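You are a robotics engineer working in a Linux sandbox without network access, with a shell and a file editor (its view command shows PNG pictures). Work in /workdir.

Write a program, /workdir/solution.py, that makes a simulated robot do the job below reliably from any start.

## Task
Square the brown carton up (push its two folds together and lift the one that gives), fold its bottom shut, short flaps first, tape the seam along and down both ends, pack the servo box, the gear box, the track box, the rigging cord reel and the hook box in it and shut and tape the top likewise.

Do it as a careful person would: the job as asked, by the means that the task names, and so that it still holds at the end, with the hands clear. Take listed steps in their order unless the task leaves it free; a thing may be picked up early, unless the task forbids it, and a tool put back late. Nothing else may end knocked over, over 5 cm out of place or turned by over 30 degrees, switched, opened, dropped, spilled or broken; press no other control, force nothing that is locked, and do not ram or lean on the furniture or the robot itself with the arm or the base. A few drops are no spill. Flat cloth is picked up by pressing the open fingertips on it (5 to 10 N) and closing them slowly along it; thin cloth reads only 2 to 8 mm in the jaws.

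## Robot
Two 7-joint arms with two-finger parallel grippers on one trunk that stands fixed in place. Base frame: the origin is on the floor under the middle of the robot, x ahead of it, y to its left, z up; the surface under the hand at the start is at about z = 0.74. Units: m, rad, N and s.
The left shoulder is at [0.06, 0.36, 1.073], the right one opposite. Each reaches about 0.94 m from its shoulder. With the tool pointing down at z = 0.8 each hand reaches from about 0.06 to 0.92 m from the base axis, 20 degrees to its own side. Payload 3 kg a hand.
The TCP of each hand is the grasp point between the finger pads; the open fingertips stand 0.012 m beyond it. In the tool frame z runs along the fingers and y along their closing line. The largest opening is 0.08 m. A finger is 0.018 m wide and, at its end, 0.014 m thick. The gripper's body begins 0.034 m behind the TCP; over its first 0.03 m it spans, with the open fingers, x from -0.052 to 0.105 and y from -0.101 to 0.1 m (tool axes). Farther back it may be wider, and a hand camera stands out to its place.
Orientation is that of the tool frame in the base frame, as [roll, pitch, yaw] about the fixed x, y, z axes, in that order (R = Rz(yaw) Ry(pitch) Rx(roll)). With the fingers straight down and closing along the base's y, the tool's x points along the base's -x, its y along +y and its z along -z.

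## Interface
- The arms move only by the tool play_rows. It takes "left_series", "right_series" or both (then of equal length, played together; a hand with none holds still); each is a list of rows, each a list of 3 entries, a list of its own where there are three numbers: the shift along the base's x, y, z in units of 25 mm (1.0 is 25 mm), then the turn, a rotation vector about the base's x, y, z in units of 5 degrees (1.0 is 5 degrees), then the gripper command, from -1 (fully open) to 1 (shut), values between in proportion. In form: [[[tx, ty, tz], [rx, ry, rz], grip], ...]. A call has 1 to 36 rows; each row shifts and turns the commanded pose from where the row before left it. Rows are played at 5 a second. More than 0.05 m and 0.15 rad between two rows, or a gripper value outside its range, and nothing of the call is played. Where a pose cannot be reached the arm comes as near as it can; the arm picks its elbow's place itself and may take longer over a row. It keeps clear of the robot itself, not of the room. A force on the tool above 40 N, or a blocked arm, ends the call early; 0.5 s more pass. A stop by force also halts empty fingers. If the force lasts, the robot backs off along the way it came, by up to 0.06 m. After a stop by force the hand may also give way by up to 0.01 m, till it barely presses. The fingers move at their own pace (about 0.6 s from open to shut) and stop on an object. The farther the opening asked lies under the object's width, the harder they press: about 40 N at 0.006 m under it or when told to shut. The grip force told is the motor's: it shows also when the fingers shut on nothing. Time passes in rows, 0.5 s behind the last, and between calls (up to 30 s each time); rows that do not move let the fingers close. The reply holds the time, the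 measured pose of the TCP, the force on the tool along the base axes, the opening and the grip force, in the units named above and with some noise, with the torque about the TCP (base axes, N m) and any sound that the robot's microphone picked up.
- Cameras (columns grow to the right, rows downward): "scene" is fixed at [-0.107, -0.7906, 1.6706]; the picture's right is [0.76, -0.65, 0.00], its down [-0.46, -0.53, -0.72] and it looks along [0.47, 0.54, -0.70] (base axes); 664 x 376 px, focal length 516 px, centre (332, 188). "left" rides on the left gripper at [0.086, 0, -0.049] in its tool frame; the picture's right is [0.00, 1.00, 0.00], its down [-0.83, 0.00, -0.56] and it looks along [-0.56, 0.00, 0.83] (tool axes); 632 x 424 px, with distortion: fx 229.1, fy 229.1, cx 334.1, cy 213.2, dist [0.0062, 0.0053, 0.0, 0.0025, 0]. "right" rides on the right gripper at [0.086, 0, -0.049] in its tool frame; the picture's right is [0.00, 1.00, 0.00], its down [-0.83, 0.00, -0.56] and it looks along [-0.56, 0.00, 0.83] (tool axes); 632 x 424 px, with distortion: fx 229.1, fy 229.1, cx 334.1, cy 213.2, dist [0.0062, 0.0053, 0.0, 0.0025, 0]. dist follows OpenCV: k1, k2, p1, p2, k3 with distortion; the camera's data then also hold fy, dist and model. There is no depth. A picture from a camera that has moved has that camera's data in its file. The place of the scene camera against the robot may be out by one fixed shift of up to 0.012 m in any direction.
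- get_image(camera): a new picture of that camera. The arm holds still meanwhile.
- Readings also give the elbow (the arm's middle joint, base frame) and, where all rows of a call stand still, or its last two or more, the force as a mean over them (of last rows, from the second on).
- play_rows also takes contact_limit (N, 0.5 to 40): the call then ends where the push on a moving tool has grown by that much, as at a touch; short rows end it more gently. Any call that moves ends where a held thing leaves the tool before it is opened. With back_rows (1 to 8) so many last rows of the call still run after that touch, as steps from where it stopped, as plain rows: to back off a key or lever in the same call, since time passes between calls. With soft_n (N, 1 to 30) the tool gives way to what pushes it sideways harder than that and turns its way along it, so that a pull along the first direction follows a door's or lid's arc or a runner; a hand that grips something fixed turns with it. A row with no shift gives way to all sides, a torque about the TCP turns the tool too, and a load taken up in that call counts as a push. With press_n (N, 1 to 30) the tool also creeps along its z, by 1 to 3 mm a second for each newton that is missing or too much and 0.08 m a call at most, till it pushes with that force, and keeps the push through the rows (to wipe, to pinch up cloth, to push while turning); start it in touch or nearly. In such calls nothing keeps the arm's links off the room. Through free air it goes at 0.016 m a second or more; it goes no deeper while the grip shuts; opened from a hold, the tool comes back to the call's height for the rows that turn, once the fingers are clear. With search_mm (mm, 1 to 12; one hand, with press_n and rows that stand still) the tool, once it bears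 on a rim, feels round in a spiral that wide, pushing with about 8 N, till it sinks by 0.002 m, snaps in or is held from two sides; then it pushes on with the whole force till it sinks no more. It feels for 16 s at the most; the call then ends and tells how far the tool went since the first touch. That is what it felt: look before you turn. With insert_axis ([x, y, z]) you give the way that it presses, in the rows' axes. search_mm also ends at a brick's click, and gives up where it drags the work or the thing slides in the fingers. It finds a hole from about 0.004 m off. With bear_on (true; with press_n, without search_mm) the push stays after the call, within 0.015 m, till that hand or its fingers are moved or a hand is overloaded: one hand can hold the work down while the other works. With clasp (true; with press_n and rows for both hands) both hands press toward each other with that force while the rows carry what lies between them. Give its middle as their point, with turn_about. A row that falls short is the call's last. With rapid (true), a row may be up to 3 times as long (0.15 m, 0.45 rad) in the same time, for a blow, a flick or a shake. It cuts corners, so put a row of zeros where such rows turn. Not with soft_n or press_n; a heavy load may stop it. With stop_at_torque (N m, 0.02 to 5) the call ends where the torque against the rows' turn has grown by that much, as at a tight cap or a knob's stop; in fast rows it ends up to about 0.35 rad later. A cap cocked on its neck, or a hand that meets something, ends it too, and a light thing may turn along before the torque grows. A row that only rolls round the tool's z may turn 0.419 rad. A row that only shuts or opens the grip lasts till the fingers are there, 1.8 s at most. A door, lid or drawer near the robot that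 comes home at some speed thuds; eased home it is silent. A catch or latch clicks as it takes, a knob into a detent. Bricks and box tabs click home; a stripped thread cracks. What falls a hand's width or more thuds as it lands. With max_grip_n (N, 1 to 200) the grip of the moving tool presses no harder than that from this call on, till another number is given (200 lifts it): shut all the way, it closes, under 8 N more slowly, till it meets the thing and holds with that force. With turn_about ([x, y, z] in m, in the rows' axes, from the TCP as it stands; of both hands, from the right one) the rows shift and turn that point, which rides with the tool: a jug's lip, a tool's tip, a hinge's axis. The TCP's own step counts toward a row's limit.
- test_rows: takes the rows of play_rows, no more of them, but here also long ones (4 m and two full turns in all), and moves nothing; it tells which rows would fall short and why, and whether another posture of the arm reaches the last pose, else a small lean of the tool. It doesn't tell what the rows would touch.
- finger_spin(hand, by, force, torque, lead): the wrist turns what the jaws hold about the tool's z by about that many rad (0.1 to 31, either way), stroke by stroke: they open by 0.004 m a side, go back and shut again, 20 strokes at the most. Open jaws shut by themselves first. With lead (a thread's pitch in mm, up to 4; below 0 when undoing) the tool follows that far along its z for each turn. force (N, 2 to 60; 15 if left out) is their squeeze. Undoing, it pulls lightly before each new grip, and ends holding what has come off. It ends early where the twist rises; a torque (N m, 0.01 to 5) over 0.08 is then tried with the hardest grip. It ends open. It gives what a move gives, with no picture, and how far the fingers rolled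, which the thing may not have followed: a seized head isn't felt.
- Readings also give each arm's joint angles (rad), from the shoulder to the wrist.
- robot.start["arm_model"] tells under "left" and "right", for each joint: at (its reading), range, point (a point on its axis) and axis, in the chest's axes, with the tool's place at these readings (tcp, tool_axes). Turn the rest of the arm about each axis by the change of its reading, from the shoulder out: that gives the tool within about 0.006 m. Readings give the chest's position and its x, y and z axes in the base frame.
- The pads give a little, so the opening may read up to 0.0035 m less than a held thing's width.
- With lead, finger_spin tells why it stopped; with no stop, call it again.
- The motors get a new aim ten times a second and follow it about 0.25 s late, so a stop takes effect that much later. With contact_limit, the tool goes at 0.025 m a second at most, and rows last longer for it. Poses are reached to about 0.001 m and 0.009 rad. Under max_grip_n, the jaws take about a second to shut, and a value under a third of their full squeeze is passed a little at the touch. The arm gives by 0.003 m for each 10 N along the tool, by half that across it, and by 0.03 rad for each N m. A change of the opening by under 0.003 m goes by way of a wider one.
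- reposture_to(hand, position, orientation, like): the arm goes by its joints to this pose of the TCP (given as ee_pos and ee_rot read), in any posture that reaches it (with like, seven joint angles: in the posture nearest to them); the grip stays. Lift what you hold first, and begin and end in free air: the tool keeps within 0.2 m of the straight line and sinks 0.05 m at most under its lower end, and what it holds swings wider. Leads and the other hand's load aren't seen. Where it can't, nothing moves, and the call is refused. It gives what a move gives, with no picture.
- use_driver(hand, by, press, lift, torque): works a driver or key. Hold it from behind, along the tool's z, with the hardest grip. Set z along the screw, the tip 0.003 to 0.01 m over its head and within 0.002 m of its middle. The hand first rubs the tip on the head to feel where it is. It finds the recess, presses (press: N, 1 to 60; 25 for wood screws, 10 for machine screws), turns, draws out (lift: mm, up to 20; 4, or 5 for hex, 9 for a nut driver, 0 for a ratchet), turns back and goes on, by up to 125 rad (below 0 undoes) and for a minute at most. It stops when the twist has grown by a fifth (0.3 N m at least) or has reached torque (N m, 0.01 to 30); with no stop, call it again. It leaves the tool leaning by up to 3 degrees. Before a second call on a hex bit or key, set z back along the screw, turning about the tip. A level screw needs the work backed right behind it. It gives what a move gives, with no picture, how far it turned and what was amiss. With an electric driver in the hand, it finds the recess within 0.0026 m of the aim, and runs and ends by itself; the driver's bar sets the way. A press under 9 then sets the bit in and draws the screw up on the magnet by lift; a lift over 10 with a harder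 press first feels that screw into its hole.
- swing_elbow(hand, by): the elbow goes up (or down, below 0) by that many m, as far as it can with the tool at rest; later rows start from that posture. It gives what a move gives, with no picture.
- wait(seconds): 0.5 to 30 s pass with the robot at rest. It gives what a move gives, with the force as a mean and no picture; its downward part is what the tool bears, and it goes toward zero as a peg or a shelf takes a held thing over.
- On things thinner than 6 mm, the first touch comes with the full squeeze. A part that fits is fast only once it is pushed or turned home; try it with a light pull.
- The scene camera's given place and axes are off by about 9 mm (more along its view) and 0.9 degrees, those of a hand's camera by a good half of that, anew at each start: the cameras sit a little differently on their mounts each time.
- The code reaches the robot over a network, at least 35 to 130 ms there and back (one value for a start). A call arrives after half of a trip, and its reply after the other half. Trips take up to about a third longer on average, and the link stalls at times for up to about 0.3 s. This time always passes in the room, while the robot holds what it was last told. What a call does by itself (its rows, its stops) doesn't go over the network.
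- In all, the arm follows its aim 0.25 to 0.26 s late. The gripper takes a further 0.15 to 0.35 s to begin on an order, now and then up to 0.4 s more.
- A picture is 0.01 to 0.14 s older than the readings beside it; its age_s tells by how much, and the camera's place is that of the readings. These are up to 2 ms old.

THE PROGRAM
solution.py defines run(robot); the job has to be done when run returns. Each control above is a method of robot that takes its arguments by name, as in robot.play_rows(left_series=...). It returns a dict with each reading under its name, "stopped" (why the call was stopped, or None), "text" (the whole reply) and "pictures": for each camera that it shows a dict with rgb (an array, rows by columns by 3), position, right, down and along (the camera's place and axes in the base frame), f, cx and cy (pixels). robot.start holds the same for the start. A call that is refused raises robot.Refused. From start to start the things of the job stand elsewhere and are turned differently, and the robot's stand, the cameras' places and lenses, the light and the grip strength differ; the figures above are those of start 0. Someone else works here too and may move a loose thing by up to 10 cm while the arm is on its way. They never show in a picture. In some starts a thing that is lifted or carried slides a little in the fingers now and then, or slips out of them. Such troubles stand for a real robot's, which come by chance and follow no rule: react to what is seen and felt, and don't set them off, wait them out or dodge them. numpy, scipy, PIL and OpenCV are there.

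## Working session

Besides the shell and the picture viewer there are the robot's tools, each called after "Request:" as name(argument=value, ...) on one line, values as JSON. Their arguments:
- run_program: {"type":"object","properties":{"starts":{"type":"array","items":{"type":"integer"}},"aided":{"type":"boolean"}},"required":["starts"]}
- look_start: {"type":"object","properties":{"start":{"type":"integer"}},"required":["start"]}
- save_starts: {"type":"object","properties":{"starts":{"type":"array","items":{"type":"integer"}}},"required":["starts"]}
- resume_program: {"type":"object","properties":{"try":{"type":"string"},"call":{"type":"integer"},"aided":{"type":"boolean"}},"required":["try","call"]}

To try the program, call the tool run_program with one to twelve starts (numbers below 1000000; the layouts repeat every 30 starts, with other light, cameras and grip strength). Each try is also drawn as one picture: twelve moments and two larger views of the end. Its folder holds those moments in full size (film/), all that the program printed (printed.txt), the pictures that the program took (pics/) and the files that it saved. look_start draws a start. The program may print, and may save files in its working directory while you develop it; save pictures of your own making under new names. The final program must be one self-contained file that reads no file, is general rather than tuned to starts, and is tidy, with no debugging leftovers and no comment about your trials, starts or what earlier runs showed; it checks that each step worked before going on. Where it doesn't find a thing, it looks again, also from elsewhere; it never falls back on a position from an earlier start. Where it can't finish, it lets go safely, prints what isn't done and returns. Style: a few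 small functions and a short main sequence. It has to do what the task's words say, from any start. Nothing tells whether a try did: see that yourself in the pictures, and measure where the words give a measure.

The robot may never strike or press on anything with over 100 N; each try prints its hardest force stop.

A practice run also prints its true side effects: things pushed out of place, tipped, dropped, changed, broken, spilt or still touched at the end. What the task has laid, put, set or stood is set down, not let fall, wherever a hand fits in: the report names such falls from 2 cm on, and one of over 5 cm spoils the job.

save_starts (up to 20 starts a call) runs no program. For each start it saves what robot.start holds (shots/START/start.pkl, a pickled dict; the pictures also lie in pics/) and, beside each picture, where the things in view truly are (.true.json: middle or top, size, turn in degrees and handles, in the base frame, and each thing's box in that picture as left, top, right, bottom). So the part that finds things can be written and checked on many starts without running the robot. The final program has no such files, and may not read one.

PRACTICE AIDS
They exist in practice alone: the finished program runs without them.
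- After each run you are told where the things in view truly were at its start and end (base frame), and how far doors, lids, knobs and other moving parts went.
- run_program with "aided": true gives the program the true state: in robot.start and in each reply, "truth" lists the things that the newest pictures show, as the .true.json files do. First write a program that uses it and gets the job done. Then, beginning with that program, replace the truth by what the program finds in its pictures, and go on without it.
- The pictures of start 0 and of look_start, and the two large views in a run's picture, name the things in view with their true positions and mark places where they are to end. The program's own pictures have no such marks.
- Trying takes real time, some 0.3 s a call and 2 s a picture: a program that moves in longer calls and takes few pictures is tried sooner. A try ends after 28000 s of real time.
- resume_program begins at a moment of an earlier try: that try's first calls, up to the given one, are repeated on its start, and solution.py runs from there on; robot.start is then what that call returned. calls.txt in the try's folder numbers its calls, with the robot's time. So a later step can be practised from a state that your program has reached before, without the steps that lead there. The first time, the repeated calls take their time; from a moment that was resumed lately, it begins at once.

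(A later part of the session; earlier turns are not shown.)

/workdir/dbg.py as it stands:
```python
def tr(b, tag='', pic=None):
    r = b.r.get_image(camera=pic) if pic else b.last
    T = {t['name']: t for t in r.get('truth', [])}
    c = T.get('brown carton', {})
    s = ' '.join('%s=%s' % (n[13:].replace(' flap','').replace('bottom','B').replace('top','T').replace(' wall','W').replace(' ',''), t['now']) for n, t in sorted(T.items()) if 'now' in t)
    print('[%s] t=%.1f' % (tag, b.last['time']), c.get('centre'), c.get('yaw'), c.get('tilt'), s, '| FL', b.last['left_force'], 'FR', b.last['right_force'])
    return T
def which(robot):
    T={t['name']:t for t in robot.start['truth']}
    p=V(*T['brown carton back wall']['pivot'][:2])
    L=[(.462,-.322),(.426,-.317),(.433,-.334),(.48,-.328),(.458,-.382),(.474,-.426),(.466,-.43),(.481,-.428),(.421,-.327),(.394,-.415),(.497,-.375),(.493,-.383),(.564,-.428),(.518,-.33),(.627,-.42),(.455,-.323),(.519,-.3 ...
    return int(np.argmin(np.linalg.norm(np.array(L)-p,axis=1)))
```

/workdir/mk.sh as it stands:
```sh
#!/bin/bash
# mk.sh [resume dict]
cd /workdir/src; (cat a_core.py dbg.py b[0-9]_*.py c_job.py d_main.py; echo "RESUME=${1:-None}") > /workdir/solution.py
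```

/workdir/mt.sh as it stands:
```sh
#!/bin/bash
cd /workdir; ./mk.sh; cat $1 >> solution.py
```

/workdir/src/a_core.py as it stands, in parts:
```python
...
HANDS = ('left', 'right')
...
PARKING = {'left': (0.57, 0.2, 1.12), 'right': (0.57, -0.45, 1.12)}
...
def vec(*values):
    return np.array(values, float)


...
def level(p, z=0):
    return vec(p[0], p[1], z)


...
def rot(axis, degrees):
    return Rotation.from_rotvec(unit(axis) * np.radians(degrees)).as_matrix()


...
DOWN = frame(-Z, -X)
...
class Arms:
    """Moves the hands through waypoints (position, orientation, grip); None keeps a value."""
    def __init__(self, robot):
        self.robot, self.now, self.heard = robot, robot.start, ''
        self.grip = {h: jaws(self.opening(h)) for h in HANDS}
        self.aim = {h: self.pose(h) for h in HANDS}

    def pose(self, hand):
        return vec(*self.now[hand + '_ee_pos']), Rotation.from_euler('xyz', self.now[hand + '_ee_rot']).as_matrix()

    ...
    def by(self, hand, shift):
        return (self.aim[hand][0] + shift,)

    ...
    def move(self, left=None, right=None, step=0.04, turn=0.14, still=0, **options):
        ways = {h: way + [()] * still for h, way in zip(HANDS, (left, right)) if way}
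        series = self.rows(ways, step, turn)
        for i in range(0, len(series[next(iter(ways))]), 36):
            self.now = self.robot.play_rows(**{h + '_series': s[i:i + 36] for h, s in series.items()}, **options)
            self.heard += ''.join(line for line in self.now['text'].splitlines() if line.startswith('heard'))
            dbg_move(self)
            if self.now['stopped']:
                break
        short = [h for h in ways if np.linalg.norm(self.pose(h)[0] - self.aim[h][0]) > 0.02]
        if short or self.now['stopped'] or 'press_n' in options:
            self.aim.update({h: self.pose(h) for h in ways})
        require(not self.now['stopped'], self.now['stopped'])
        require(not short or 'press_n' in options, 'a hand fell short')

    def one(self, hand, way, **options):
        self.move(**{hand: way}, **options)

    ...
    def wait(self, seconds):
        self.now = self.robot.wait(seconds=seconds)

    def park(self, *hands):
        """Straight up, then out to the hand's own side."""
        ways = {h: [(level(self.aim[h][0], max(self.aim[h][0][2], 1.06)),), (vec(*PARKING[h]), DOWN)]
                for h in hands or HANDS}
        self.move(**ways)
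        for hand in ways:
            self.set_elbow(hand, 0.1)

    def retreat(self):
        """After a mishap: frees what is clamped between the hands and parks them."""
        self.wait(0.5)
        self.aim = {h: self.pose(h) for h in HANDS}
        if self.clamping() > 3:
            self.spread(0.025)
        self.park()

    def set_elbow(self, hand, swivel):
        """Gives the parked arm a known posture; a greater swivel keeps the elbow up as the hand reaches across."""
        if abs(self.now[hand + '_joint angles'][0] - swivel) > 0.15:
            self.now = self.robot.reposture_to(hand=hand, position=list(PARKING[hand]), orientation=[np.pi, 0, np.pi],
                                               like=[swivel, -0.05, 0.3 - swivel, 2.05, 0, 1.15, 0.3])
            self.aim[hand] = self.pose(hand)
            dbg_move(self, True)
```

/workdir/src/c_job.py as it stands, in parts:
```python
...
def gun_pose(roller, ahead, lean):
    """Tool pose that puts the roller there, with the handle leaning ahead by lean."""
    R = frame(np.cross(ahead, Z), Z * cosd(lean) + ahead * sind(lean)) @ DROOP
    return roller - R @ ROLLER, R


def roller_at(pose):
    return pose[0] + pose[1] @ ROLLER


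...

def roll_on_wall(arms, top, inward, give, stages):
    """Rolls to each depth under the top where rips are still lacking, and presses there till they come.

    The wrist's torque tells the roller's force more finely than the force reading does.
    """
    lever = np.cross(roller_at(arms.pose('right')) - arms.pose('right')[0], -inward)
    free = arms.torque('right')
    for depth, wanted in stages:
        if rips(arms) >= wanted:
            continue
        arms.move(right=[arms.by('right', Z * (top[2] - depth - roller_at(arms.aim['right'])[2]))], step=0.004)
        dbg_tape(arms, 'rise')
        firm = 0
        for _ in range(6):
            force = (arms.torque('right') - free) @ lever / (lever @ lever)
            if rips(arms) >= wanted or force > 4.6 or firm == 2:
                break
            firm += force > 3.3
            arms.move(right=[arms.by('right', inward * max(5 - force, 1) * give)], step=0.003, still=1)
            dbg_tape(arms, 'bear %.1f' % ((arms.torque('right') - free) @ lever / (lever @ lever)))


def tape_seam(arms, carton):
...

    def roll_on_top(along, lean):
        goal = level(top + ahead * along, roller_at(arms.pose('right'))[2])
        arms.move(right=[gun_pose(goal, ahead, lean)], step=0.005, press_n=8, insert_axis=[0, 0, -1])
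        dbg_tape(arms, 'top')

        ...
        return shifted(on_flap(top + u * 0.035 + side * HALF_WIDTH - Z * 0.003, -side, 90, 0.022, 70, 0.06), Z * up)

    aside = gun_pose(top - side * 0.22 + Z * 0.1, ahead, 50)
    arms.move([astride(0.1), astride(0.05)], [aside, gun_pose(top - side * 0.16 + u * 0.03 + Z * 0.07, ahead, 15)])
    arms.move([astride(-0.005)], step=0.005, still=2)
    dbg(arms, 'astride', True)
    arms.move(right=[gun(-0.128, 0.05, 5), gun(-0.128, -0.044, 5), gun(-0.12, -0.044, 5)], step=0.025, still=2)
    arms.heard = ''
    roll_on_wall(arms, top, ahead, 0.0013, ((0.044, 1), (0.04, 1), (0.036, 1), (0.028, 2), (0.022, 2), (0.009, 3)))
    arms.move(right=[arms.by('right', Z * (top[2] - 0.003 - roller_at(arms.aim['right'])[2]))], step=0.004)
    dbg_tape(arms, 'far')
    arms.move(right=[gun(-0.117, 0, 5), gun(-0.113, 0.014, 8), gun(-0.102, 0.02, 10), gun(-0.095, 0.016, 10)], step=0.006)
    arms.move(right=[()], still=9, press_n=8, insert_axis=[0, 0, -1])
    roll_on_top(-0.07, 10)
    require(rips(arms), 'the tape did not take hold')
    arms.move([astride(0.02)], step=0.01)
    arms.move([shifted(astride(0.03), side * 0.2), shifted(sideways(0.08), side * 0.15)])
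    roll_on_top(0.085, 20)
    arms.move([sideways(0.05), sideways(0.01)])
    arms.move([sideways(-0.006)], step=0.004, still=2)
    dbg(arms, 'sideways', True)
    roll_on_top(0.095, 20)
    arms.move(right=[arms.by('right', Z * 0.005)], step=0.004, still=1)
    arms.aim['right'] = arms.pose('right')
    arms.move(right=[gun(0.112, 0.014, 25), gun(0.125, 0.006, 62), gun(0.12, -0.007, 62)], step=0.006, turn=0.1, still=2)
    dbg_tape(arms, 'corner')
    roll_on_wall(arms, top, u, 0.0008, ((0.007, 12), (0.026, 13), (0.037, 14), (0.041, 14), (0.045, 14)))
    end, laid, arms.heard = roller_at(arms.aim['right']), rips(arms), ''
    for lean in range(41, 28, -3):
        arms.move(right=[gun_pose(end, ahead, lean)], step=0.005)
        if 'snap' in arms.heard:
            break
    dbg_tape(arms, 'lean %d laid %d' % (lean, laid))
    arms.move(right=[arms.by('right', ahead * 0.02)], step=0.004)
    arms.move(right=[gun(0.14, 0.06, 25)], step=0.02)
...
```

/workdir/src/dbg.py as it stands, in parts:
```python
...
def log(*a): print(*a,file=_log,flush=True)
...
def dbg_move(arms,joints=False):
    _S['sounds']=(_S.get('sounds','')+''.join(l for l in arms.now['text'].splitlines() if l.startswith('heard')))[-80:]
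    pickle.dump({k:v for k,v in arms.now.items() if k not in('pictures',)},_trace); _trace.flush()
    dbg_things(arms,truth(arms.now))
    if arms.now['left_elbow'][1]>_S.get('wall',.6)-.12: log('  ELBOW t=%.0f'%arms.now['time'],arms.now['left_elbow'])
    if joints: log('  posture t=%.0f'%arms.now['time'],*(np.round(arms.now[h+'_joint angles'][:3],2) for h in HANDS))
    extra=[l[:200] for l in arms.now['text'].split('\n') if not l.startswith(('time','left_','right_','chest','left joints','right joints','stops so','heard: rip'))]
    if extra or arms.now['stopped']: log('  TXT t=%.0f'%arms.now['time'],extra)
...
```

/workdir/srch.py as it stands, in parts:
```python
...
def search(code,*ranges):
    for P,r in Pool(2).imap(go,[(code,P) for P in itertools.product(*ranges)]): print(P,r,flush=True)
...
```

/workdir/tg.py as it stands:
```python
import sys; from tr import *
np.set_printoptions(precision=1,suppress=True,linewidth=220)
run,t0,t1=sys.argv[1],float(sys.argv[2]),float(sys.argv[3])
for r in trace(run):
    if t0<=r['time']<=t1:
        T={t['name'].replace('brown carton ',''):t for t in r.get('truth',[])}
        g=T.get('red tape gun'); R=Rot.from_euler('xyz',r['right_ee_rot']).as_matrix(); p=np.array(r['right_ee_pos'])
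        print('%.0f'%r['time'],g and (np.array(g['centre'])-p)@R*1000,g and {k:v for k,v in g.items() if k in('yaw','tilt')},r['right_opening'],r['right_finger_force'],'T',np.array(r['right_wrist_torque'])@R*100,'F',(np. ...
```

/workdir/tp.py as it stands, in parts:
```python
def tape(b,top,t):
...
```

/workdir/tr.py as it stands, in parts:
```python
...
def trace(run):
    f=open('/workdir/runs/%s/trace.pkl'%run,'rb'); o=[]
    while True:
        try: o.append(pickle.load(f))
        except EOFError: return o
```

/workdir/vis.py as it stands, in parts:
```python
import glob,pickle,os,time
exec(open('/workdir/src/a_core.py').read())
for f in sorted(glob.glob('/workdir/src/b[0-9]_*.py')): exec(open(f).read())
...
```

```bash
cd /workdir && cat > sm.py <<'E'
import sys,glob,re
for d in sorted(glob.glob('/workdir/runs/%s*'%sys.argv[1])):
    L=open(d+'/log.txt').read().splitlines(); print('==',d.split('/')[-1],open(d+'/calls.txt').read().splitlines()[-1])
    errs=[]; tape=[]
    for l in L:
        m=re.match(r'LOOK(\d+) t=(\d+) (\w) (.*?) (None|[\d.]+ -?[\d.]+ -?\d+) (err (\S+) (\S+) (\S+))? ?\|(.*)',l)
        if m:
            if m[5]=='None' or (m[6] and max(abs(float(m[7])),abs(float(m[8])),abs(float(m[9])))>(7 if m[4]=='tape gun' else 4.5)): print('  ',l[:130])
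        elif re.match(r'\s+(rise|bear|far|top|corner|lean|away)',l):
            w=l.split(); p=re.search(r'\[(.*?)\]',l)[1].split(); snd=''.join(x[0] for x in re.findall('rip|snap',l))
            tape.append({'rise':'d%.0f'%-float(p[2]),'bear':'F'+w[1],'top':'top%.0f/%.0f'%(float(p[0]),float(p[2])),'lean':' '.join(w[:4])}.get(w[0],w[0])+(snd and '!'+snd))
            if w[0]=='away': print('   ',' '.join(tape)); tape=[]
        elif 'MISHAP' in l or 'ELBOW' in l or ('MOVED' in l and not re.search(r'0\.7[56]\d*\s*\] \[.*0\.7[56]',l)) or 'TXT' in l and not re.search(r"\['heard: (snap|thud)'\]|row 19 \(right",l) or l.startswith('INSIDE') and 'None' in l: print('  ',l[:190])
    if tape: print('   ',' '.join(tape))
E
python3 sm.py 054_start28
```

```text
== 054_start28 456 1143.3 s play_rows
     MOVED t=173 brown carton [ 0.488 -0.033  0.742] [ 0.413 -0.097  0.856]
     ELBOW t=384 [0.0723, 0.4122, 1.3952]
     ELBOW t=392 [0.0723, 0.4122, 1.3952]
     ELBOW t=392 [0.0723, 0.4122, 1.3952]
     ELBOW t=424 [0.0496, 0.4519, 1.3853]
    d44 F0.8 F4.0!r d29 F4.5!r d9!r far top-73/13!rr top86/13!rrrrrr top97/13 corner d8 F3.9!r d29 F4.3!r d43!r lean 41 [115.3 1.1!s away
     ELBOW t=426 [0.0496, 0.4519, 1.3853]
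     ELBOW t=429 [0.0496, 0.4519, 1.3853]
     ELBOW t=434 [0.0496, 0.4519, 1.3853]
     ELBOW t=436 [0.0496, 0.4519, 1.3853]
   INSIDE servo box True None
     ELBOW t=593 [0.0088, 0.4492, 1.382]
     ELBOW t=624 [0.0889, 0.4403, 1.3886]
     TXT t=654 ['stopped in row 7 (left hand): the held thing left the tool; the commanded pose is now the measured one']
   [MISHAP stopped in row 7 (left hand): the held thing left the tool; the commanded pose is now the measured one] t=657 [0.485, -0.021, 0.787] 0.0 90  L [-0. -0.  0.] R [-0.  0. -0.]
   INSIDE hook box False None
     TXT t=971 ['heard: snap, rip']
     ELBOW t=979 [0.0661, 0.4432, 1.3888]
    d43 F2.0 F4.2!r d29!r d10!r far top-72/15!rr top82/15!rrrrr top96/15!r corner!r d10 F2.8 F4.7 F5.1 F4.4 F4.6 F5.5 F6.1 F5.7 d32!r d44!r lean 50 [109.5 1.4!sr away!s
     ELBOW t=981 [0.0661, 0.4432, 1.3888]
     ELBOW t=985 [0.0664, 0.4437, 1.3897]
     ELBOW t=989 [0.0684, 0.446, 1.3904]
     ELBOW t=991 [0.0684, 0.446, 1.3904]
   [MISHAP the tape did not run off all the way] t=991 [0.449, -0.03, 0.787] 39.0 90  L [-0. -0. -0.] R [-0. -0. -0.]
     ELBOW t=1114 [0.0637, 0.4375, 1.3906]
    d43 F1.4 F4.4!r d29!r d10!r far top-72/12!rr top83/12!rrrrrr top97/11 corner d9 F-0.1 F2.7 F3.7!r d32!r d45!r lean 41 [113.5 0.4!s away
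     ELBOW t=1115 [0.0637, 0.4375, 1.3906]
     ELBOW t=1119 [0.0637, 0.4375, 1.3906]
     ELBOW t=1124 [0.0637, 0.4375, 1.3906]
     ELBOW t=1126 [0.0637, 0.4375, 1.3906]
```

Request:
run_program(starts=[24,12,20,3], aided=true)

```text
start 24: the program ran to its end; ended at 1025 s after 450 calls; force stops 0; side effects: none; picture: runs/055_start24/film.png
truly, at the start (base frame, m): brown carton middle [0.506, -0.093, 0.742], turned -104.0 degrees; servo box middle [0.452, 0.184, 0.759], turned -87.0 degrees; brown carton inside top [0.468, -0.083, 0.813], turned -104.0 degrees; gear box middle [0.451, 0.084, 0.758], turned -96.0 degrees; track box middle [0.362, 0.178, 0.76], turned -94.0 degrees; rigging cord reel middle [0.361, 0.076, 0.76], turned 89.0 degrees; hook box middle [0.539, 0.118, 0.761], turned -85.0 degrees; yellow duster middle [0.585, 0.359, 0.756]; brown carton back wall middle [0.472, -0.229, 0.751], turned to 178.0 degrees (shut 90.0, open 0.0); brown carton back top flap middle [0.551, -0.249, 0.751], turned to 0.0 degrees (shut 90.0, open 0.0); brown carton right wall middle [0.464, -0.258, 0.744], turned to 2.0 degrees (shut 90.0, open 0.0); blue bench towel middle [0.445, 0.39, 0.756]; brown carton back bottom flap middle [0.393, -0.209, 0.751], turned to 0.0 degrees (shut 90.0, open 0.0); brown carton right top flap middle [0.539, -0.277, 0.744], turned to -0.0 degrees (shut 90.0, open 0.0); brown carton right bottom flap middle [0.389, -0.239, 0.744], turned to -0.0 degrees (shut 90.0, open 0.0); leaflet middle [0.75, -0.175, 0.873], turned -90.0 degrees
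truly, at the end (base frame, m): brown carton middle [0.446, -0.065, 0.787], turned 35.0 degrees; servo box middle [0.503, -0.149, 0.756], turned -56.0 degrees; brown carton inside top [0.487, -0.124, 0.748], turned 35.0 degrees; gear box middle [0.469, -0.099, 0.755], turned -55.0 degrees; track box middle [0.527, -0.096, 0.761], turned -55.0 degrees; red tape gun middle [0.461, -0.432, 0.775], turned 0.0 degrees; tape gun board middle [0.458, -0.436, 0.743], turned -91.0 degrees; yellow duster middle [0.585, 0.359, 0.756]; goods board middle [0.447, 0.134, 0.743], turned -91.0 degrees; brown carton right top flap middle [0.541, -0.086, 0.829], turned to 90.0 degrees (shut 90.0, open 0.0); brown carton back top flap middle [0.508, -0.154, 0.833], turned to 89.7 degrees (shut 90.0, open 0.0); brown carton front top flap middle [0.466, -0.094, 0.833], turned to 90.3 degrees (shut 90.0, open 0.0); brown carton right wall middle [0.57, -0.066, 0.787], turned to 89.9 degrees (shut 90.0, open 0.0); blue bench towel middle [0.445, 0.39, 0.756]; brown carton back wall middle [0.528, -0.183, 0.787], turned to 90.1 degrees (shut 90.0, open 0.0); brown carton left top flap middle [0.433, -0.162, 0.829], turned to 90.0 degrees (shut 90.0, open 0.0)
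truly, parts that move: brown carton back wall turns from 90 (shut) to 0 (open) degrees: 178 at the start, 45 to 178 on the way, 90.1 at the end; brown carton back top flap turns from 90 (shut) to 0 (open) degrees: 0 at the start, -0.4 to 89.9 on the way, 89.7 at the end; brown carton right wall turns from 90 (shut) to 0 (open) degrees: 2 at the start, 2 to 135 on the way, 89.9 at the end; brown carton back bottom flap turns from 90 (shut) to 0 (open) degrees: 0 at the start, -0.2 to 90.3 on the way, 90 at the end; brown carton right top flap turns from 90 (shut) to 0 (open) degrees: -0 at the start, -0 to 134.2 on the way, 90 at the end; brown carton right bottom flap turns from 90 (shut) to 0 (open) degrees: -0 at the start, -0 to 134.1 on the way, 89.7 at the end; brown carton left bottom flap turns from 90 (shut) to 0 (open) degrees: 0 at the start, 0 to 133.9 on the way, 89.7 at the end; brown carton left wall turns from 90 (shut) to 0 (open) degrees: 2 at the start, 2 to 135 on the way, 89.9 at the end
Mishap: the tape did not run off all the way
Mishap: stopped in row 9 (right hand): the held thing left the tool; the commanded pose is now the measured one
The carton is packed and taped.

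start 12: the program ran to its end; ended at 864 s after 390 calls; force stops 0; side effects: none; picture: runs/055_start12/film.png
truly, at the start (base frame, m): brown carton middle [0.604, -0.191, 0.742], turned -99.0 degrees; servo box middle [0.605, 0.095, 0.759], turned -86.0 degrees; brown carton inside top [0.565, -0.185, 0.813], turned -99.0 degrees; gear box middle [0.605, -0.005, 0.758], turned -95.0 degrees; track box middle [0.515, 0.087, 0.76], turned -93.0 degrees; rigging cord reel middle [0.515, -0.015, 0.76], turned 90.0 degrees; hook box middle [0.692, 0.03, 0.761], turned -84.0 degrees; brown carton back bottom flap middle [0.5, -0.316, 0.751], turned to 0.0 degrees (shut 90.0, open 0.0); brown carton back wall middle [0.581, -0.329, 0.751], turned to 178.0 degrees (shut 90.0, open 0.0); brown carton front bottom flap middle [0.523, -0.178, 0.742], turned to 0.0 degrees (shut 90.0, open 0.0); brown carton left bottom flap middle [0.532, -0.149, 0.748], turned to 0.0 degrees (shut 90.0, open 0.0); blue bench towel middle [0.595, 0.29, 0.756]; brown carton back top flap middle [0.661, -0.343, 0.751], turned to 0.0 degrees (shut 90.0, open 0.0); brown carton left wall middle [0.609, -0.161, 0.748], turned to 2.0 degrees (shut 90.0, open 0.0); yellow duster middle [0.735, 0.259, 0.756]; goods board middle [0.6, 0.045, 0.743], turned -90.0 degrees
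truly, at the end (base frame, m): brown carton middle [0.506, -0.161, 0.787], turned 30.0 degrees; servo box middle [0.556, -0.249, 0.756], turned -61.0 degrees; track box middle [0.585, -0.196, 0.761], turned -60.0 degrees; brown carton back top flap middle [0.559, -0.255, 0.833], turned to 89.8 degrees (shut 90.0, open 0.0); brown carton left top flap middle [0.484, -0.256, 0.829], turned to 90.0 degrees (shut 90.0, open 0.0); red tape gun middle [0.604, -0.553, 0.775], turned 8.0 degrees; brown carton back wall middle [0.577, -0.286, 0.787], turned to 90.1 degrees (shut 90.0, open 0.0); blue bench towel middle [0.595, 0.29, 0.756]; brown carton front top flap middle [0.524, -0.192, 0.833], turned to 90.3 degrees (shut 90.0, open 0.0); brown carton right top flap middle [0.599, -0.191, 0.829], turned to 90.0 degrees (shut 90.0, open 0.0); tape gun board middle [0.601, -0.557, 0.743], turned -84.0 degrees; brown carton left wall middle [0.453, -0.274, 0.787], turned to 89.9 degrees (shut 90.0, open 0.0); yellow duster middle [0.735, 0.259, 0.756]; goods board middle [0.6, 0.045, 0.743], turned -90.0 degrees; brown carton back bottom flap middle [0.559, -0.255, 0.742], turned to 90.0 degrees (shut 90.0, open 0.0); brown carton right wall middle [0.63, -0.173, 0.787], turned to 89.9 degrees (shut 90.0, open 0.0)
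truly, parts that move: brown carton back bottom flap turns from 90 (shut) to 0 (open) degrees: 0 at the start, 0 to 90 on the way, 90 at the end; brown carton back wall turns from 90 (shut) to 0 (open) degrees: 178 at the start, 45 to 178 on the way, 90.1 at the end; brown carton front bottom flap turns from 90 (shut) to 0 (open) degrees: 0 at the start, 0 to 90.3 on the way, 90 at the end; brown carton left bottom flap turns from 90 (shut) to 0 (open) degrees: 0 at the start, 0 to 134.5 on the way, 89.7 at the end; brown carton back top flap turns from 90 (shut) to 0 (open) degrees: 0 at the start, -0.5 to 90 on the way, 89.8 at the end; brown carton left wall turns from 90 (shut) to 0 (open) degrees: 2 at the start, 2 to 135 on the way, 89.9 at the end; brown carton left top flap turns from 90 (shut) to 0 (open) degrees: 0 at the start, -1.4 to 134.2 on the way, 90 at the end; brown carton front top flap turns from 90 (shut) to 0 (open) degrees: 0 at the start, -0.1 to 90.3 on the way, 90.3 at the end
Mishap: the hook box has been moved
The carton is packed and taped.

start 20: the program ran to its end; ended at 840 s after 375 calls; force stops 0; side effects: none; picture: runs/055_start20/film.png
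truly, at the start (base frame, m): brown carton middle [0.61, -0.191, 0.742], turned -88.0 degrees; servo box middle [0.602, 0.088, 0.759], turned -83.0 degrees; brown carton inside top [0.57, -0.192, 0.813], turned -88.0 degrees; gear box middle [0.607, -0.012, 0.758], turned -92.0 degrees; track box middle [0.513, 0.075, 0.76], turned -90.0 degrees; rigging cord reel middle [0.518, -0.026, 0.76], turned 93.0 degrees; hook box middle [0.692, 0.028, 0.761], turned -81.0 degrees; brown carton back bottom flap middle [0.532, -0.333, 0.751], turned to 0.0 degrees (shut 90.0, open 0.0); brown carton right bottom flap middle [0.537, -0.363, 0.744], turned to -0.0 degrees (shut 90.0, open 0.0); brown carton back wall middle [0.613, -0.331, 0.751], turned to 178.0 degrees (shut 90.0, open 0.0); brown carton right wall middle [0.614, -0.361, 0.744], turned to 2.0 degrees (shut 90.0, open 0.0); brown carton front bottom flap middle [0.528, -0.193, 0.742], turned to 0.0 degrees (shut 90.0, open 0.0); brown carton left bottom flap middle [0.531, -0.163, 0.748], turned to 0.0 degrees (shut 90.0, open 0.0); brown carton back top flap middle [0.695, -0.328, 0.751], turned to 0.0 degrees (shut 90.0, open 0.0); brown carton right top flap middle [0.691, -0.359, 0.744], turned to -0.0 degrees (shut 90.0, open 0.0); brown carton left wall middle [0.609, -0.161, 0.748], turned to 2.0 degrees (shut 90.0, open 0.0)
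truly, at the end (base frame, m): brown carton middle [0.516, -0.162, 0.787], turned 29.0 degrees; servo box middle [0.566, -0.249, 0.756], turned -61.0 degrees; track box middle [0.594, -0.199, 0.761], turned -61.0 degrees; brown carton back top flap middle [0.569, -0.256, 0.835], turned to 87.3 degrees (shut 90.0, open 0.0); brown carton left top flap middle [0.494, -0.257, 0.829], turned to 89.5 degrees (shut 90.0, open 0.0); brown carton back wall middle [0.587, -0.287, 0.787], turned to 90.1 degrees (shut 90.0, open 0.0); red tape gun middle [0.612, -0.567, 0.775], turned -14.0 degrees; blue bench towel middle [0.595, 0.29, 0.756]; brown carton front top flap middle [0.534, -0.193, 0.834], turned to 88.1 degrees (shut 90.0, open 0.0); brown carton right top flap middle [0.609, -0.192, 0.829], turned to 89.5 degrees (shut 90.0, open 0.0); brown carton left wall middle [0.463, -0.274, 0.787], turned to 89.9 degrees (shut 90.0, open 0.0); tape gun board middle [0.608, -0.565, 0.743], turned -106.0 degrees; yellow duster middle [0.735, 0.259, 0.756]; goods board middle [0.6, 0.038, 0.743], turned -87.0 degrees; brown carton back bottom flap middle [0.569, -0.256, 0.742], turned to 90.0 degrees (shut 90.0, open 0.0); brown carton right wall middle [0.64, -0.174, 0.787], turned to 89.9 degrees (shut 90.0, open 0.0)
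truly, parts that move: brown carton back bottom flap turns from 90 (shut) to 0 (open) degrees: 0 at the start, -0.3 to 90 on the way, 90 at the end; brown carton right bottom flap turns from 90 (shut) to 0 (open) degrees: -0 at the start, -0 to 134.7 on the way, 89.7 at the end; brown carton back wall turns from 90 (shut) to 0 (open) degrees: 178 at the start, 45 to 178 on the way, 90.1 at the end; brown carton right wall turns from 90 (shut) to 0 (open) degrees: 2 at the start, 2 to 135 on the way, 89.9 at the end; brown carton front bottom flap turns from 90 (shut) to 0 (open) degrees: 0 at the start, 0 to 90.3 on the way, 90 at the end; brown carton left bottom flap turns from 90 (shut) to 0 (open) degrees: 0 at the start, 0 to 134.1 on the way, 89.7 at the end; brown carton back top flap turns from 90 (shut) to 0 (open) degrees: 0 at the start, -0.5 to 87.4 on the way, 87.3 at the end; brown carton right top flap turns from 90 (shut) to 0 (open) degrees: -0 at the start, -0 to 125.4 on the way, 89.5 at the end
The carton is packed and taped.

start 3: the program ran to its end; ended at 973 s after 429 calls; force stops 0; side effects: none; picture: runs/055_start3/film.png
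truly, at the start (base frame, m): brown carton middle [0.478, -0.088, 0.742], turned -89.0 degrees; servo box middle [0.428, 0.194, 0.759], turned -87.0 degrees; brown carton inside top [0.438, -0.088, 0.813], turned -89.0 degrees; gear box middle [0.427, 0.094, 0.758], turned -96.0 degrees; track box middle [0.338, 0.187, 0.76], turned -94.0 degrees; rigging cord reel middle [0.337, 0.085, 0.76], turned 89.0 degrees; hook box middle [0.514, 0.128, 0.761], turned -85.0 degrees; brown carton back wall middle [0.479, -0.228, 0.751], turned to 178.0 degrees (shut 90.0, open 0.0); yellow duster middle [0.585, 0.359, 0.756]; brown carton back top flap middle [0.56, -0.227, 0.751], turned to 0.0 degrees (shut 90.0, open 0.0); blue bench towel middle [0.445, 0.39, 0.756]; brown carton right wall middle [0.479, -0.258, 0.744], turned to 2.0 degrees (shut 90.0, open 0.0); brown carton right top flap middle [0.557, -0.257, 0.744], turned to -0.0 degrees (shut 90.0, open 0.0); goods board middle [0.422, 0.144, 0.743], turned -91.0 degrees; brown carton back bottom flap middle [0.398, -0.228, 0.751], turned to 0.0 degrees (shut 90.0, open 0.0); brown carton right bottom flap middle [0.402, -0.258, 0.744], turned to -0.0 degrees (shut 90.0, open 0.0)
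truly, at the end (base frame, m): brown carton middle [0.446, -0.069, 0.787], turned 36.0 degrees; red tape gun middle [0.485, -0.467, 0.775], turned 2.0 degrees; tape gun board middle [0.484, -0.473, 0.743], turned -91.0 degrees; yellow duster middle [0.585, 0.359, 0.756]; goods board middle [0.422, 0.144, 0.743], turned -91.0 degrees; brown carton right top flap middle [0.542, -0.089, 0.829], turned to 90.0 degrees (shut 90.0, open 0.0); brown carton back top flap middle [0.509, -0.157, 0.833], turned to 89.7 degrees (shut 90.0, open 0.0); brown carton front top flap middle [0.467, -0.098, 0.833], turned to 90.3 degrees (shut 90.0, open 0.0); brown carton back wall middle [0.53, -0.186, 0.787], turned to 90.2 degrees (shut 90.0, open 0.0); brown carton right wall middle [0.571, -0.068, 0.787], turned to 89.8 degrees (shut 90.0, open 0.0); brown carton left top flap middle [0.434, -0.166, 0.829], turned to 90.0 degrees (shut 90.0, open 0.0); blue bench towel middle [0.445, 0.39, 0.756]; blue club t-shirt middle [0.605, -0.715, 0.771]; leaflet middle [0.75, -0.175, 0.873], turned -90.0 degrees
truly, parts that move: brown carton back wall turns from 90 (shut) to 0 (open) degrees: 178 at the start, 45 to 178 on the way, 90.2 at the end; brown carton back top flap turns from 90 (shut) to 0 (open) degrees: 0 at the start, -0.7 to 90.2 on the way, 89.7 at the end; brown carton right wall turns from 90 (shut) to 0 (open) degrees: 2 at the start, 2 to 135 on the way, 89.8 at the end; brown carton right top flap turns from 90 (shut) to 0 (open) degrees: -0 at the start, -1.2 to 134.1 on the way, 90 at the end; brown carton back bottom flap turns from 90 (shut) to 0 (open) degrees: 0 at the start, -0.1 to 90.1 on the way, 90 at the end; brown carton right bottom flap turns from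 90 (shut) to 0 (open) degrees: -0 at the start, -0 to 134.2 on the way, 89.7 at the end; brown carton left wall turns from 90 (shut) to 0 (open) degrees: 2 at the start, 2 to 135 on the way, 89.8 at the end; brown carton left top flap turns from 90 (shut) to 0 (open) degrees: 0 at the start, 0 to 134.1 on the way, 90 at the end
Mishap: the tape did not run off all the way
The carton is packed and taped.
```

```bash
cd /workdir && python3 sm.py 055
```

```text
== 055_start12 390 863.6 s play_rows
    d43 F2.8 F3.7!r d28 F4.2!r d8!r far top-72/14!rr top84/14!rrrrrr top95/14 corner d7 F0.3 F4.2!r d28 F4.3!r d39!r lean 41 laid 14!s away
   [MISHAP the hook box has been moved] t=554 [0.539, -0.156, 0.787] 0.0 90  L [ 0. -0. -0.] R [ 0. -0. -0.]
   INSIDE hook box False None
   LOOK51 t=751 r tape gun 0.595 -0.555 7 err -7.8 0.6 0.4 | red 1.70 
    d43 F2.5 F4.1!r d27 F4.2!r d8!r far top-72/13!rr top88/13!rrrrrr top94/13 corner d8 F0.0 F4.1!r d28!r d40!r lean 41 laid 14!s away
== 055_start20 375 840.5 s play_rows
   LOOK18 t=270 r tape gun 0.601 -0.563 -15 err -9.6 -0.5 1.4 | red 1.66 
    d44 F0.4 F4.0!r d27!r d9!r far top-73/15!rr top85/15!rrrrrr top95/14 corner!r d27 F1.3 F4.1!r d40!r lean 41 laid 14!s away
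   LOOK47 t=728 r tape gun 0.602 -0.565 -14 err -9.8 -0.4 0.7 | red 1.66 
    d40 F1.1 F5.0!r d25!r d7!r far top-72/18!rr top84/17!rrrrr top95/17!r corner!r d26 F0.6 F4.1!r d39!r lean 41 laid 14!s away
== 055_start24 450 1024.7 s reposture_to
    d45 F1.7 F3.9 F4.5 F4.3 d41!r d29!r d10!r far top-71/13!r top85/13!rrrrrr top95/13 corner d7 F-0.2 F3.5!r F3.4 F4.6 d28!r F4.7 d39!r d44 F4.5 F4.5 d48 lean 41 laid 13!s away
   [MISHAP the tape did not run off all the way] t=382 [0.467, -0.064, 0.856] -146.0 90  L [-0.  0. -0.] R [-0. -0. -1.]
    d45 F2.1 F4.3!r d29!r d10!r far top-73/13!rr top85/13!rrrrrr top100/12 corner d7 F0.0 F0.4 F4.0!r d28!r d40!r lean 41 laid 14!s away
   INSIDE servo box True None
     MOVED t=734 rigging cord reel [ 0.405 -0.084  0.77 ] [ 0.435 -0.204  0.769]
     TXT t=890 ['stopped in row 9 (right hand): the held thing left the tool; the commanded pose is now the measured one']
   [MISHAP stopped in row 9 (right hand): the held thing left the tool; the commanded pose is now the measured one] t=892 [0.445, -0.066, 0.787] 35.0 90 bT=46 lT=86 L [-0. -0. -0.] R [-0.  0. -
    d43 F3.0 F3.9!r d28!r d10!r far top-71/12!rr top86/12!rrrrrr top95/12 corner d8 F-0.2 F3.8!r d29!r d41!r lean 41 laid 14!s away
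== 055_start3 429 972.8 s reposture_to
   LOOK12 t=95 r tube 0.480 -0.219 94 err -5.4 0.3 0.9 | tube 1.67, flat 0.72 bW=96 lW=84 rW=84
   LOOK18 t=267 r tape gun 0.475 -0.472 -0 err -9.8 0.8 0.8 | red 1.62 
    d42 F3.4 F4.6!r d27!r d7 F4.7!r far top-73/15!rr top88/16!rrrrrr top94/16 corner!r d27 F3.3 F4.1!r d41!r lean 41 laid 14!s away
   INSIDE servo box True None
     MOVED t=592 rigging cord reel [ 0.403 -0.087  0.77 ] [ 0.435 -0.207  0.77 ]
   LOOK47 t=734 r tape gun 0.478 -0.471 1 err -7.9 1.2 1.0 | red 1.61 
     TXT t=816 ['heard: snap, rip']
    d40 F0.2 F4.6!r d23 F4.8 d18!r d5 far!r top-73/12!r top85/12!rrrrrr top95/12 corner d7 F0.5 F3.7!r F5.0 d28!r F5.7 d40!r d44 d48!sr lean 41 laid 13!s away
     TXT t=835 ["stopped in row 18 (right hand): the force on the tool changed by as much as was asked; the commanded pose now lies on the row's line, as far along as the tool got"]
   [MISHAP the tape did not run off all the way] t=837 [0.446, -0.068, 0.787] 35.0 90  L [-0. -0.  0.] R [-0.  0. -0.]
   LOOK51 t=858 r tape gun 0.476 -0.470 2 err -8.2 0.1 0.8 | red 1.56 
    d44 F2.3 F4.9!r d27!r d8!r far top-72/14!rr top86/14!rrrrrr top95/14 corner!r d25 F2.6 F4.4!r d39!r lean 41 laid 14!s away
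```

```bash
cd /workdir && cat > drift.py <<'E'
import sys; from tr import *
P={'left':(0.57,0.2,1.12),'right':(0.57,-0.45,1.12)}
for run in sys.argv[1:]:
  for h in P:
    o=[];last=None
    for r in trace(run):
        d=(np.array(r[h+'_ee_pos'])-P[h])*1000
        if np.linalg.norm(d)<12 and (last is None or np.linalg.norm(d-last)>1.8): o.append('%.0f:%s'%(r['time'],np.round(d).astype(int))); last=d
    print(run,h,' '.join(o))
E
python3 drift.py 055_start20 055_start3 055_start12; python3 tg.py 055_start24 872 895; grep -nE "TXT|gun" runs/055_start20/log.txt | cut -c1-150
```

```text
055_start20 left 2:[-1  1  0] 20:[-1  1  2] 21:[0 0 0] 197:[-1  1  0] 258:[-1 -1  0] 372:[0 2 2] 381:[0 0 0] 423:[ 1 -1  1] 570:[-1 -2  2] 642:[0 0 3] 718:[ 0 -2  3] 831:[ 1 -3  5] 832:[0 0 0]
055_start20 right 2:[-1  0 -2] 4:[0 0 0] 37:[-1 -2 -3] 38:[0 0 0] 49:[-2  0  0] 135:[0 0 2] 136:[ 0 -1  0] 143:[1 2 0] 197:[2 3 1] 214:[-1  0  0] 222:[ 0  2 -1] 265:[1 3 0] 372:[ 2 -1  2] 373:[ 0  0 -1] 379:[0 2 2] 423:[0 0 1] 428:[0 3 3] 590:[0 1 3] 591:[0 0 1] 596:[-2  2 -1] 648:[0 2 0] 666:[2 4 1] 674:[1 1 0] 724:[ 0 -3  2] 831:[-3 -1  3] 834:[1 0 0] 840:[-1  3  0]
055_start3 left 2:[1 1 1] 18:[ 1  1 -2] 19:[1 0 0] 91:[-1 -2  0] 95:[-1  0  0] 133:[ 2 -1  1] 186:[ 1 -1 -1] 255:[-1 -3  1] 369:[-2 -3  4] 371:[0 0 0] 424:[-1  0 -1] 425:[1 1 0] 575:[-1  1  6] 578:[0 0 0] 652:[-1  1  2] 722:[2 0 1] 842:[-1  0  0]
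055_start3 right 2:[ 2 -1 -2] 36:[-1  0  2] 37:[0 0 0] 91:[-1 -2  1] 99:[-1 -4  3] 133:[ 1 -4  2] 140:[-2 -3  2] 186:[ 0 -4  1] 194:[ 0 -4  3] 211:[-2 -3  3] 220:[ 1 -2  2] 263:[-1 -1  3] 369:[0 0 2] 372:[0 1 0] 379:[ 0 -2  1] 424:[1 1 1] 432:[-2  1  1] 598:[-1  2  3] 599:[0 0 0] 606:[3 1 1] 652:[0 0 2] 659:[2 2 4] 679:[1 1 2] 686:[2 0 4] 842:[-2  2  0] 845:[0 0 0] 963:[-1  2 -1] 972:[0 0 1]
055_start12 left 2:[0 0 0] 92:[1 1 0] 93:[0 0 0] 135:[3 2 0] 254:[2 3 0] 370:[-1  3  2] 380:[0 1 0] 594:[-2  2  0] 668:[0 0 0] 740:[2 2 0] 856:[-2  0 -1] 858:[0 0 0]
055_start12 right 2:[-2 -1  1] 3:[0 0 0] 36:[-1  1  1] 48:[-2  2  2] 92:[1 0 1] 100:[ 0 -1 -1] 142:[0 1 2] 188:[0 2 0] 212:[-2  1  4] 218:[ 1 -1  1] 254:[1 2 0] 261:[-1  2  0] 370:[ 0 -1  1] 378:[ 0  2 -1] 424:[-1 -1  0] 559:[ 1 -1  0] 620:[ 1 -1  2] 667:[ 1  1 -1] 674:[0 2 2] 693:[2 3 3] 702:[2 2 0] 740:[-1  2  2] 856:[ 2 -1  1] 864:[ 0 -1  1]
875 [113.1  13.1 349.6] {'yaw': 0.0, 'tilt': 0} 0.0801 0.0 T [1. 3. 1.] F [ 0.3 -0.5  0.3]
877 [-72.7  -5.  186.4] {'yaw': 0.0, 'tilt': 0} 0.0801 0.1 T [-0.7 -5.  -1.2] F [ 0.3 -0.2  0.6]
880 [-37.6  10.6  70.4] {'yaw': 0.0, 'tilt': 0} 0.0599 0.0 T [4. 2. 1.] F [ 0.  -0.3  0.5]
884 [-39.4  12.9  -0.3] {'yaw': 0.0, 'tilt': 0} 0.0599 0.1 T [ 4. -5. -0.] F [0.2 0.7 0.6]
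888 [-39.3  16.3  -0.5] {'yaw': -2.0, 'tilt': 0} 0.0225 13.6 T [ 1.1  4.  12. ] F [ 0.1  0.  -0.1]
890 [-34.6  15.2  54.7] {'yaw': -1.0, 'tilt': 0} 0.0112 0.0 T [-3. -1.  0.] F [ 0.6  1.3 -0.7]
892 [-34.3  15.   54.8] {'yaw': -1.0, 'tilt': 0} 0.05 0.1 T [2. 2. 1.] F [0.1 0.1 0.1]
31:LOOK17 t=268 r tape gun 0.607 -0.565 -15 err -2.4 -1.2 0.8 | red 1.88 
32:LOOK18 t=270 r tape gun 0.601 -0.563 -15 err -9.6 -0.5 1.4 | red 1.66 
33:[gun 0.0222 14N] t=278 [0.518, -0.161, 0.856] -152.0 90 89.7 L [-0. -0. -0.] R [-0. -0.  0.]
51:  TXT t=349 ['heard: snap']
54:[gun down] t=366 [0.518, -0.161, 0.856] -151.0 90  L [ 0. -0.  0.] R [-0. -1. -2.]
80:  TXT t=477 ['heard: thud']
87:  TXT t=506 ['heard: thud']
94:  TXT t=534 ['heard: thud']
101:  TXT t=562 ['heard: thud']
123:LOOK46 t=726 r tape gun 0.610 -0.566 -14 err -2.1 -0.0 0.5 | red 1.87 
124:LOOK47 t=728 r tape gun 0.602 -0.565 -14 err -9.8 -0.4 0.7 | red 1.66 
125:[gun 0.0220 14N] t=736     L [-0.  0.  0.] R [-0. -0. -0.]
143:  TXT t=808 ['heard: snap']
146:[gun down] t=824 [0.516, -0.162, 0.787] 29.0 90 89.9 L [-0.  0.  0.] R [ 1. -1. -1.]
```

```bash
cd /workdir && cat > t_drift.py <<'E'
def run(robot):
    arms=Arms(robot); arms.park('right'); rng=np.random.default_rng(1); h='right'
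    def err(): 
        p,R=arms.pose(h); return np.r_[(p-arms.aim[h][0])*1000,Rotation.from_matrix(R@arms.aim[h][1].T).as_rotvec()*1000].round(1)
    for i in range(14):
        p=vec(*rng.uniform((.4,-.45,.95),(.65,-.1,1.15))); R=rot(Z,rng.uniform(-50,50))@rot(Y,rng.uniform(-20,30))@DOWN
        arms.one(h,[(p,R)]); a=err(); arms.one(h,[()],still=2); b=err()
        arms.park(h); c=err(); arms.wait(1); log(a[:3],b,c[:3],err())
E
./mt.sh t_drift.py
```

```text
(no output)
```

Request:
run_program(starts=[3], aided=true)

```text
start 3: the program ran to its end; ended at 100 s after 59 calls; force stops 0; side effects: none; picture: runs/056_start3/film.png
truly, at the start (base frame, m): brown carton middle [0.478, -0.088, 0.742], turned -89.0 degrees; servo box middle [0.428, 0.194, 0.759], turned -87.0 degrees; brown carton inside top [0.438, -0.088, 0.813], turned -89.0 degrees; gear box middle [0.427, 0.094, 0.758], turned -96.0 degrees; track box middle [0.338, 0.187, 0.76], turned -94.0 degrees; rigging cord reel middle [0.337, 0.085, 0.76], turned 89.0 degrees; hook box middle [0.514, 0.128, 0.761], turned -85.0 degrees; brown carton back wall middle [0.479, -0.228, 0.751], turned to 178.0 degrees (shut 90.0, open 0.0); yellow duster middle [0.585, 0.359, 0.756]; brown carton back top flap middle [0.56, -0.227, 0.751], turned to 0.0 degrees (shut 90.0, open 0.0); blue bench towel middle [0.445, 0.39, 0.756]; brown carton right wall middle [0.479, -0.258, 0.744], turned to 2.0 degrees (shut 90.0, open 0.0); brown carton right top flap middle [0.557, -0.257, 0.744], turned to -0.0 degrees (shut 90.0, open 0.0); goods board middle [0.422, 0.144, 0.743], turned -91.0 degrees; brown carton back bottom flap middle [0.398, -0.228, 0.751], turned to 0.0 degrees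 (shut 90.0, open 0.0); brown carton right bottom flap middle [0.402, -0.258, 0.744], turned to -0.0 degrees (shut 90.0, open 0.0)
truly, at the end (base frame, m): brown carton middle [0.478, -0.088, 0.742], turned -89.0 degrees; servo box middle [0.428, 0.194, 0.759], turned -87.0 degrees; brown carton inside top [0.438, -0.088, 0.813], turned -89.0 degrees; gear box middle [0.427, 0.094, 0.758], turned -96.0 degrees; track box middle [0.338, 0.187, 0.76], turned -94.0 degrees; rigging cord reel middle [0.337, 0.085, 0.76], turned 89.0 degrees; hook box middle [0.514, 0.128, 0.761], turned -85.0 degrees; yellow duster middle [0.585, 0.359, 0.756]; blue bench towel middle [0.445, 0.39, 0.756]; goods board middle [0.422, 0.144, 0.743], turned -91.0 degrees; red tape gun middle [0.485, -0.473, 0.775], turned -1.0 degrees; tape gun board middle [0.483, -0.473, 0.743], turned -91.0 degrees; brown carton right top flap middle [0.557, -0.257, 0.744], turned to -0.0 degrees (shut 90.0, open 0.0); brown carton left wall middle [0.477, -0.058, 0.748], turned to 2.0 degrees (shut 90.0, open 0.0); brown carton left top flap middle [0.555, -0.057, 0.748], turned to 0.0 degrees (shut 90.0, open 0.0); brown carton right wall middle [0.479, -0.258, 0.744], turned to 2.0 degrees (shut 90.0, open 0.0)
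truly, parts that move: brown carton back wall turns from 90 (shut) to 0 (open) degrees: 178 at the start, 178 to 178 on the way, 178 at the end; brown carton back top flap turns from 90 (shut) to 0 (open) degrees: 0 at the start, 0 to 0 on the way, 0 at the end; brown carton right wall turns from 90 (shut) to 0 (open) degrees: 2 at the start, 2 to 2 on the way, 2 at the end; brown carton right top flap turns from 90 (shut) to 0 (open) degrees: -0 at the start, -0 to -0 on the way, -0 at the end; brown carton back bottom flap turns from 90 (shut) to 0 (open) degrees: 0 at the start, 0 to 0 on the way, 0 at the end; brown carton right bottom flap turns from 90 (shut) to 0 (open) degrees: -0 at the start, -0 to -0 on the way, -0 at the end; brown carton left wall turns from 90 (shut) to 0 (open) degrees: 2 at the start, 2 to 2 on the way, 2 at the end; brown carton left top flap turns from 90 (shut) to 0 (open) degrees: 0 at the start, 0 to 0 on the way, 0 at the end
```

```bash
cd /workdir && cat runs/056*/log.txt; ./mk.sh
```

```text
  posture t=11 [ 0.11 -0.25  0.1 ] [-0.05 -0.12 -0.12]
[ 2.3 -0.9 -0.6] [ 2.3 -1.  -0.6 -1.1 -4.  -6.7] [0. 0. 0.] [-0.1  0.1 -0.2  0.   0.   0. ]
[-0.8 -1.  -0.7] [-0.9 -0.5 -0.6  1.5  0.1 -0.5] [ 0.  -0.8 -1.6] [-0.1 -0.6 -1.2  1.6 -2.   0.6]
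  posture t=26 [ 0.11 -0.25  0.1 ] [ 0.09 -0.13 -0.25]
[ 0.3  1.1 -0. ] [0.3 1.5 0.2 3.4 1.3 1.5] [0. 0. 0.] [-0.1 -0.5 -0.1  0.   0.   0. ]
[-2.1 -2.3 -0.4] [-1.7 -2.4 -0.3  1.2 -5.1  4.4] [-1.7 -2.6 -1. ] [-1.9 -2.6 -0.9  5.6 -5.   1.6]
[-0.3 -1.4  0.1] [-0.4 -1.3  0.2  4.2 -3.1 -6.7] [-0.4 -0.5  1.9] [-0.5 -0.1  2.   5.6  2.  -1.6]
[-1.6  0.9  1.3] [-1.5  0.9  1.5 -1.9 -0.3 -0.6] [-1.5  0.  -1. ] [-1.4  0.4 -0.9  1.6  2.   1.6]
[-1.4 -1.1 -0.1] [-1.6 -0.9 -0.1  5.4 -2.7  2. ] [ 0.5 -1.  -0.3] [ 0.3 -0.8 -0.3  3.6 -2.   0.6]
[ 0.5  0.2 -0.9] [ 0.6  0.  -1.   5.1 -3.7  1. ] [ 0.9 -0.6 -0.2] [ 0.9 -0.5  0.3  5.6 -4.  -3.6]
[ 0.9 -3.2 -0.3] [ 1.  -3.1 -0.3  2.8 -6.6 -4. ] [-2.9 -0.6  0.9] [-2.9 -0.3  0.7  6.6 -3.  -0.4]
[-0.2  0.9  1.8] [-0.3  1.   1.9 -1.8 -5.1 -1.7] [-0.1 -2.3 -0.8] [-0.2 -2.1 -0.6  5.6 -5.   1.6]
[-2.8 -1.   0.2] [-2.3 -0.7  0.4  0.9 -2.8 -4.2] [-1.2 -2.3  0.4] [-1.1 -2.   0.2  1.6 -2.  -1.6]
[-1.8  1.2 -0.6] [-1.6  1.1 -0.7  5.9 -0.2 -0.9] [-2.1 -0.7 -1.5] [-2.1 -0.7 -1.7  1.6  0.   1.6]
[ 0.3 -0.2  0.4] [ 0.6  0.   0.4  1.8 -0.5  1.2] [-0.4 -1.1 -0.4] [-0.5 -0.9 -0.1  3.6  0.   1.6]
[-0.8 -0.3  0.3] [-0.6 -0.4  0.   0.1  2.5 -2.6] [-1.  -2.2  0.2] [-1.3 -2.1  0.2  3.6  2.   1.6]
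```

```bash
cd /workdir && python3 - <<'E'
def sub(f,a,b):
    s=open(f).read(); assert s.count(a)==1,(f,a,s.count(a)); open(f,'w').write(s.replace(a,b))
A,C,D='src/a_core.py','src/c_job.py','src/d_main.py'
sub(A,'''        """Gives the parked arm a known posture; a greater swivel keeps the elbow up as the hand reaches across."""
        if abs(self.now[hand + '_joint angles'][0] - swivel) > 0.15:''','''        """Gives the parked arm a known posture and aim; a greater swivel keeps the elbow up as the hand reaches across."""
        if hand in self.adrift or abs(self.now[hand + '_joint angles'][0] - swivel) > 0.15:''')
sub(A,'''            self.aim[hand] = self.pose(hand)
            dbg_move(self, True)''','''            self.aim[hand] = vec(*PARKING[hand]), DOWN
            self.adrift.discard(hand)
            dbg_move(self, True)''')
sub(A,'''        self.aim = {h: self.pose(h) for h in HANDS}

    def pose(''','''        self.aim, self.adrift = {}, set()
        self.aim_here(*HANDS)

    def aim_here(self, *hands):
        """Where the commanded pose is not known, the measured one stands in for it till the hand is next parked."""
        self.aim.update({h: self.pose(h) for h in hands})
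        self.adrift.update(hands)

    def pose(''')
sub(A,"            self.aim.update({h: self.pose(h) for h in ways})\n","            self.aim_here(*ways)\n")
sub(A,'''        self.wait(0.5)
        self.aim = {h: self.pose(h) for h in HANDS}
''','''        self.wait(0.5)
        self.aim_here(*HANDS)
''')
sub(C,"    arms.aim['right'] = arms.pose('right')\n","    arms.aim_here('right')\n")
sub(C,'''def roll_on_wall(''','''def roll_to_height(arms, z):
    arms.move(right=[arms.by('right', Z * (z - roller_at(arms.pose('right'))[2]))], step=0.004)


def roll_on_wall(''')
sub(C,"        arms.move(right=[arms.by('right', Z * (top[2] - depth - roller_at(arms.aim['right'])[2]))], step=0.004)\n","        roll_to_height(arms, top[2] - depth)\n")
sub(C,"    arms.move(right=[arms.by('right', Z * (top[2] - 0.003 - roller_at(arms.aim['right'])[2]))], step=0.004)\n","    roll_to_height(arms, top[2] - 0.004)\n")
sub(C,"((0.044, 1), (0.04, 1), (0.036, 1), (0.028, 2), (0.022, 2), (0.009, 3))","((0.044, 1), (0.0405, 1), (0.037, 1), (0.028, 2), (0.01, 3))")
sub(C,"((0.007, 12), (0.026, 13), (0.037, 14), (0.041, 14), (0.045, 14))","((0.008, 12), (0.027, 13), (0.0385, 14), (0.042, 14), (0.045, 14))")
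sub(C,'''    def roll_on_top(along, lean):
        goal = level(top + ahead * along, roller_at(arms.pose('right'))[2])
        arms.move(right=[gun_pose(goal, ahead, lean)], step=0.005, press_n=8, insert_axis=[0, 0, -1])''','''    def roll_on_top(along, lean, still=0):
        goal = level(top + ahead * along, roller_at(arms.pose('right'))[2])
        arms.move(right=[gun_pose(goal, ahead, lean)], step=0.005, still=still, press_n=8, insert_axis=[0, 0, -1])''')
sub(C,'''    arms.move(right=[()], still=9, press_n=8, insert_axis=[0, 0, -1])
    roll_on_top(-0.07, 10)
''','''    roll_on_top(-0.095, 10, 8)
    roll_on_top(-0.085, 10, 3)
    roll_on_top(-0.065, 10)
''')
E
grep -n "INSIDE servo" -B2 runs/055_start24/log.txt runs/055_start3/log.txt runs/054_start28/log.txt | grep LOOK | cut -c1-80
```

```text
runs/055_start24/log.txt-116-LOOK29 t=599 l open 0.480 -0.132 -0 err -1.0 -1.8 -
runs/055_start3/log.txt-76-LOOK25 t=458 l open 0.481 -0.135 -0 err 0.6 -0.4 0.6 
runs/054_start28/log.txt-88-LOOK25 t=544 l open 0.485 -0.093 -0 err -0.2 1.0 -0.
```

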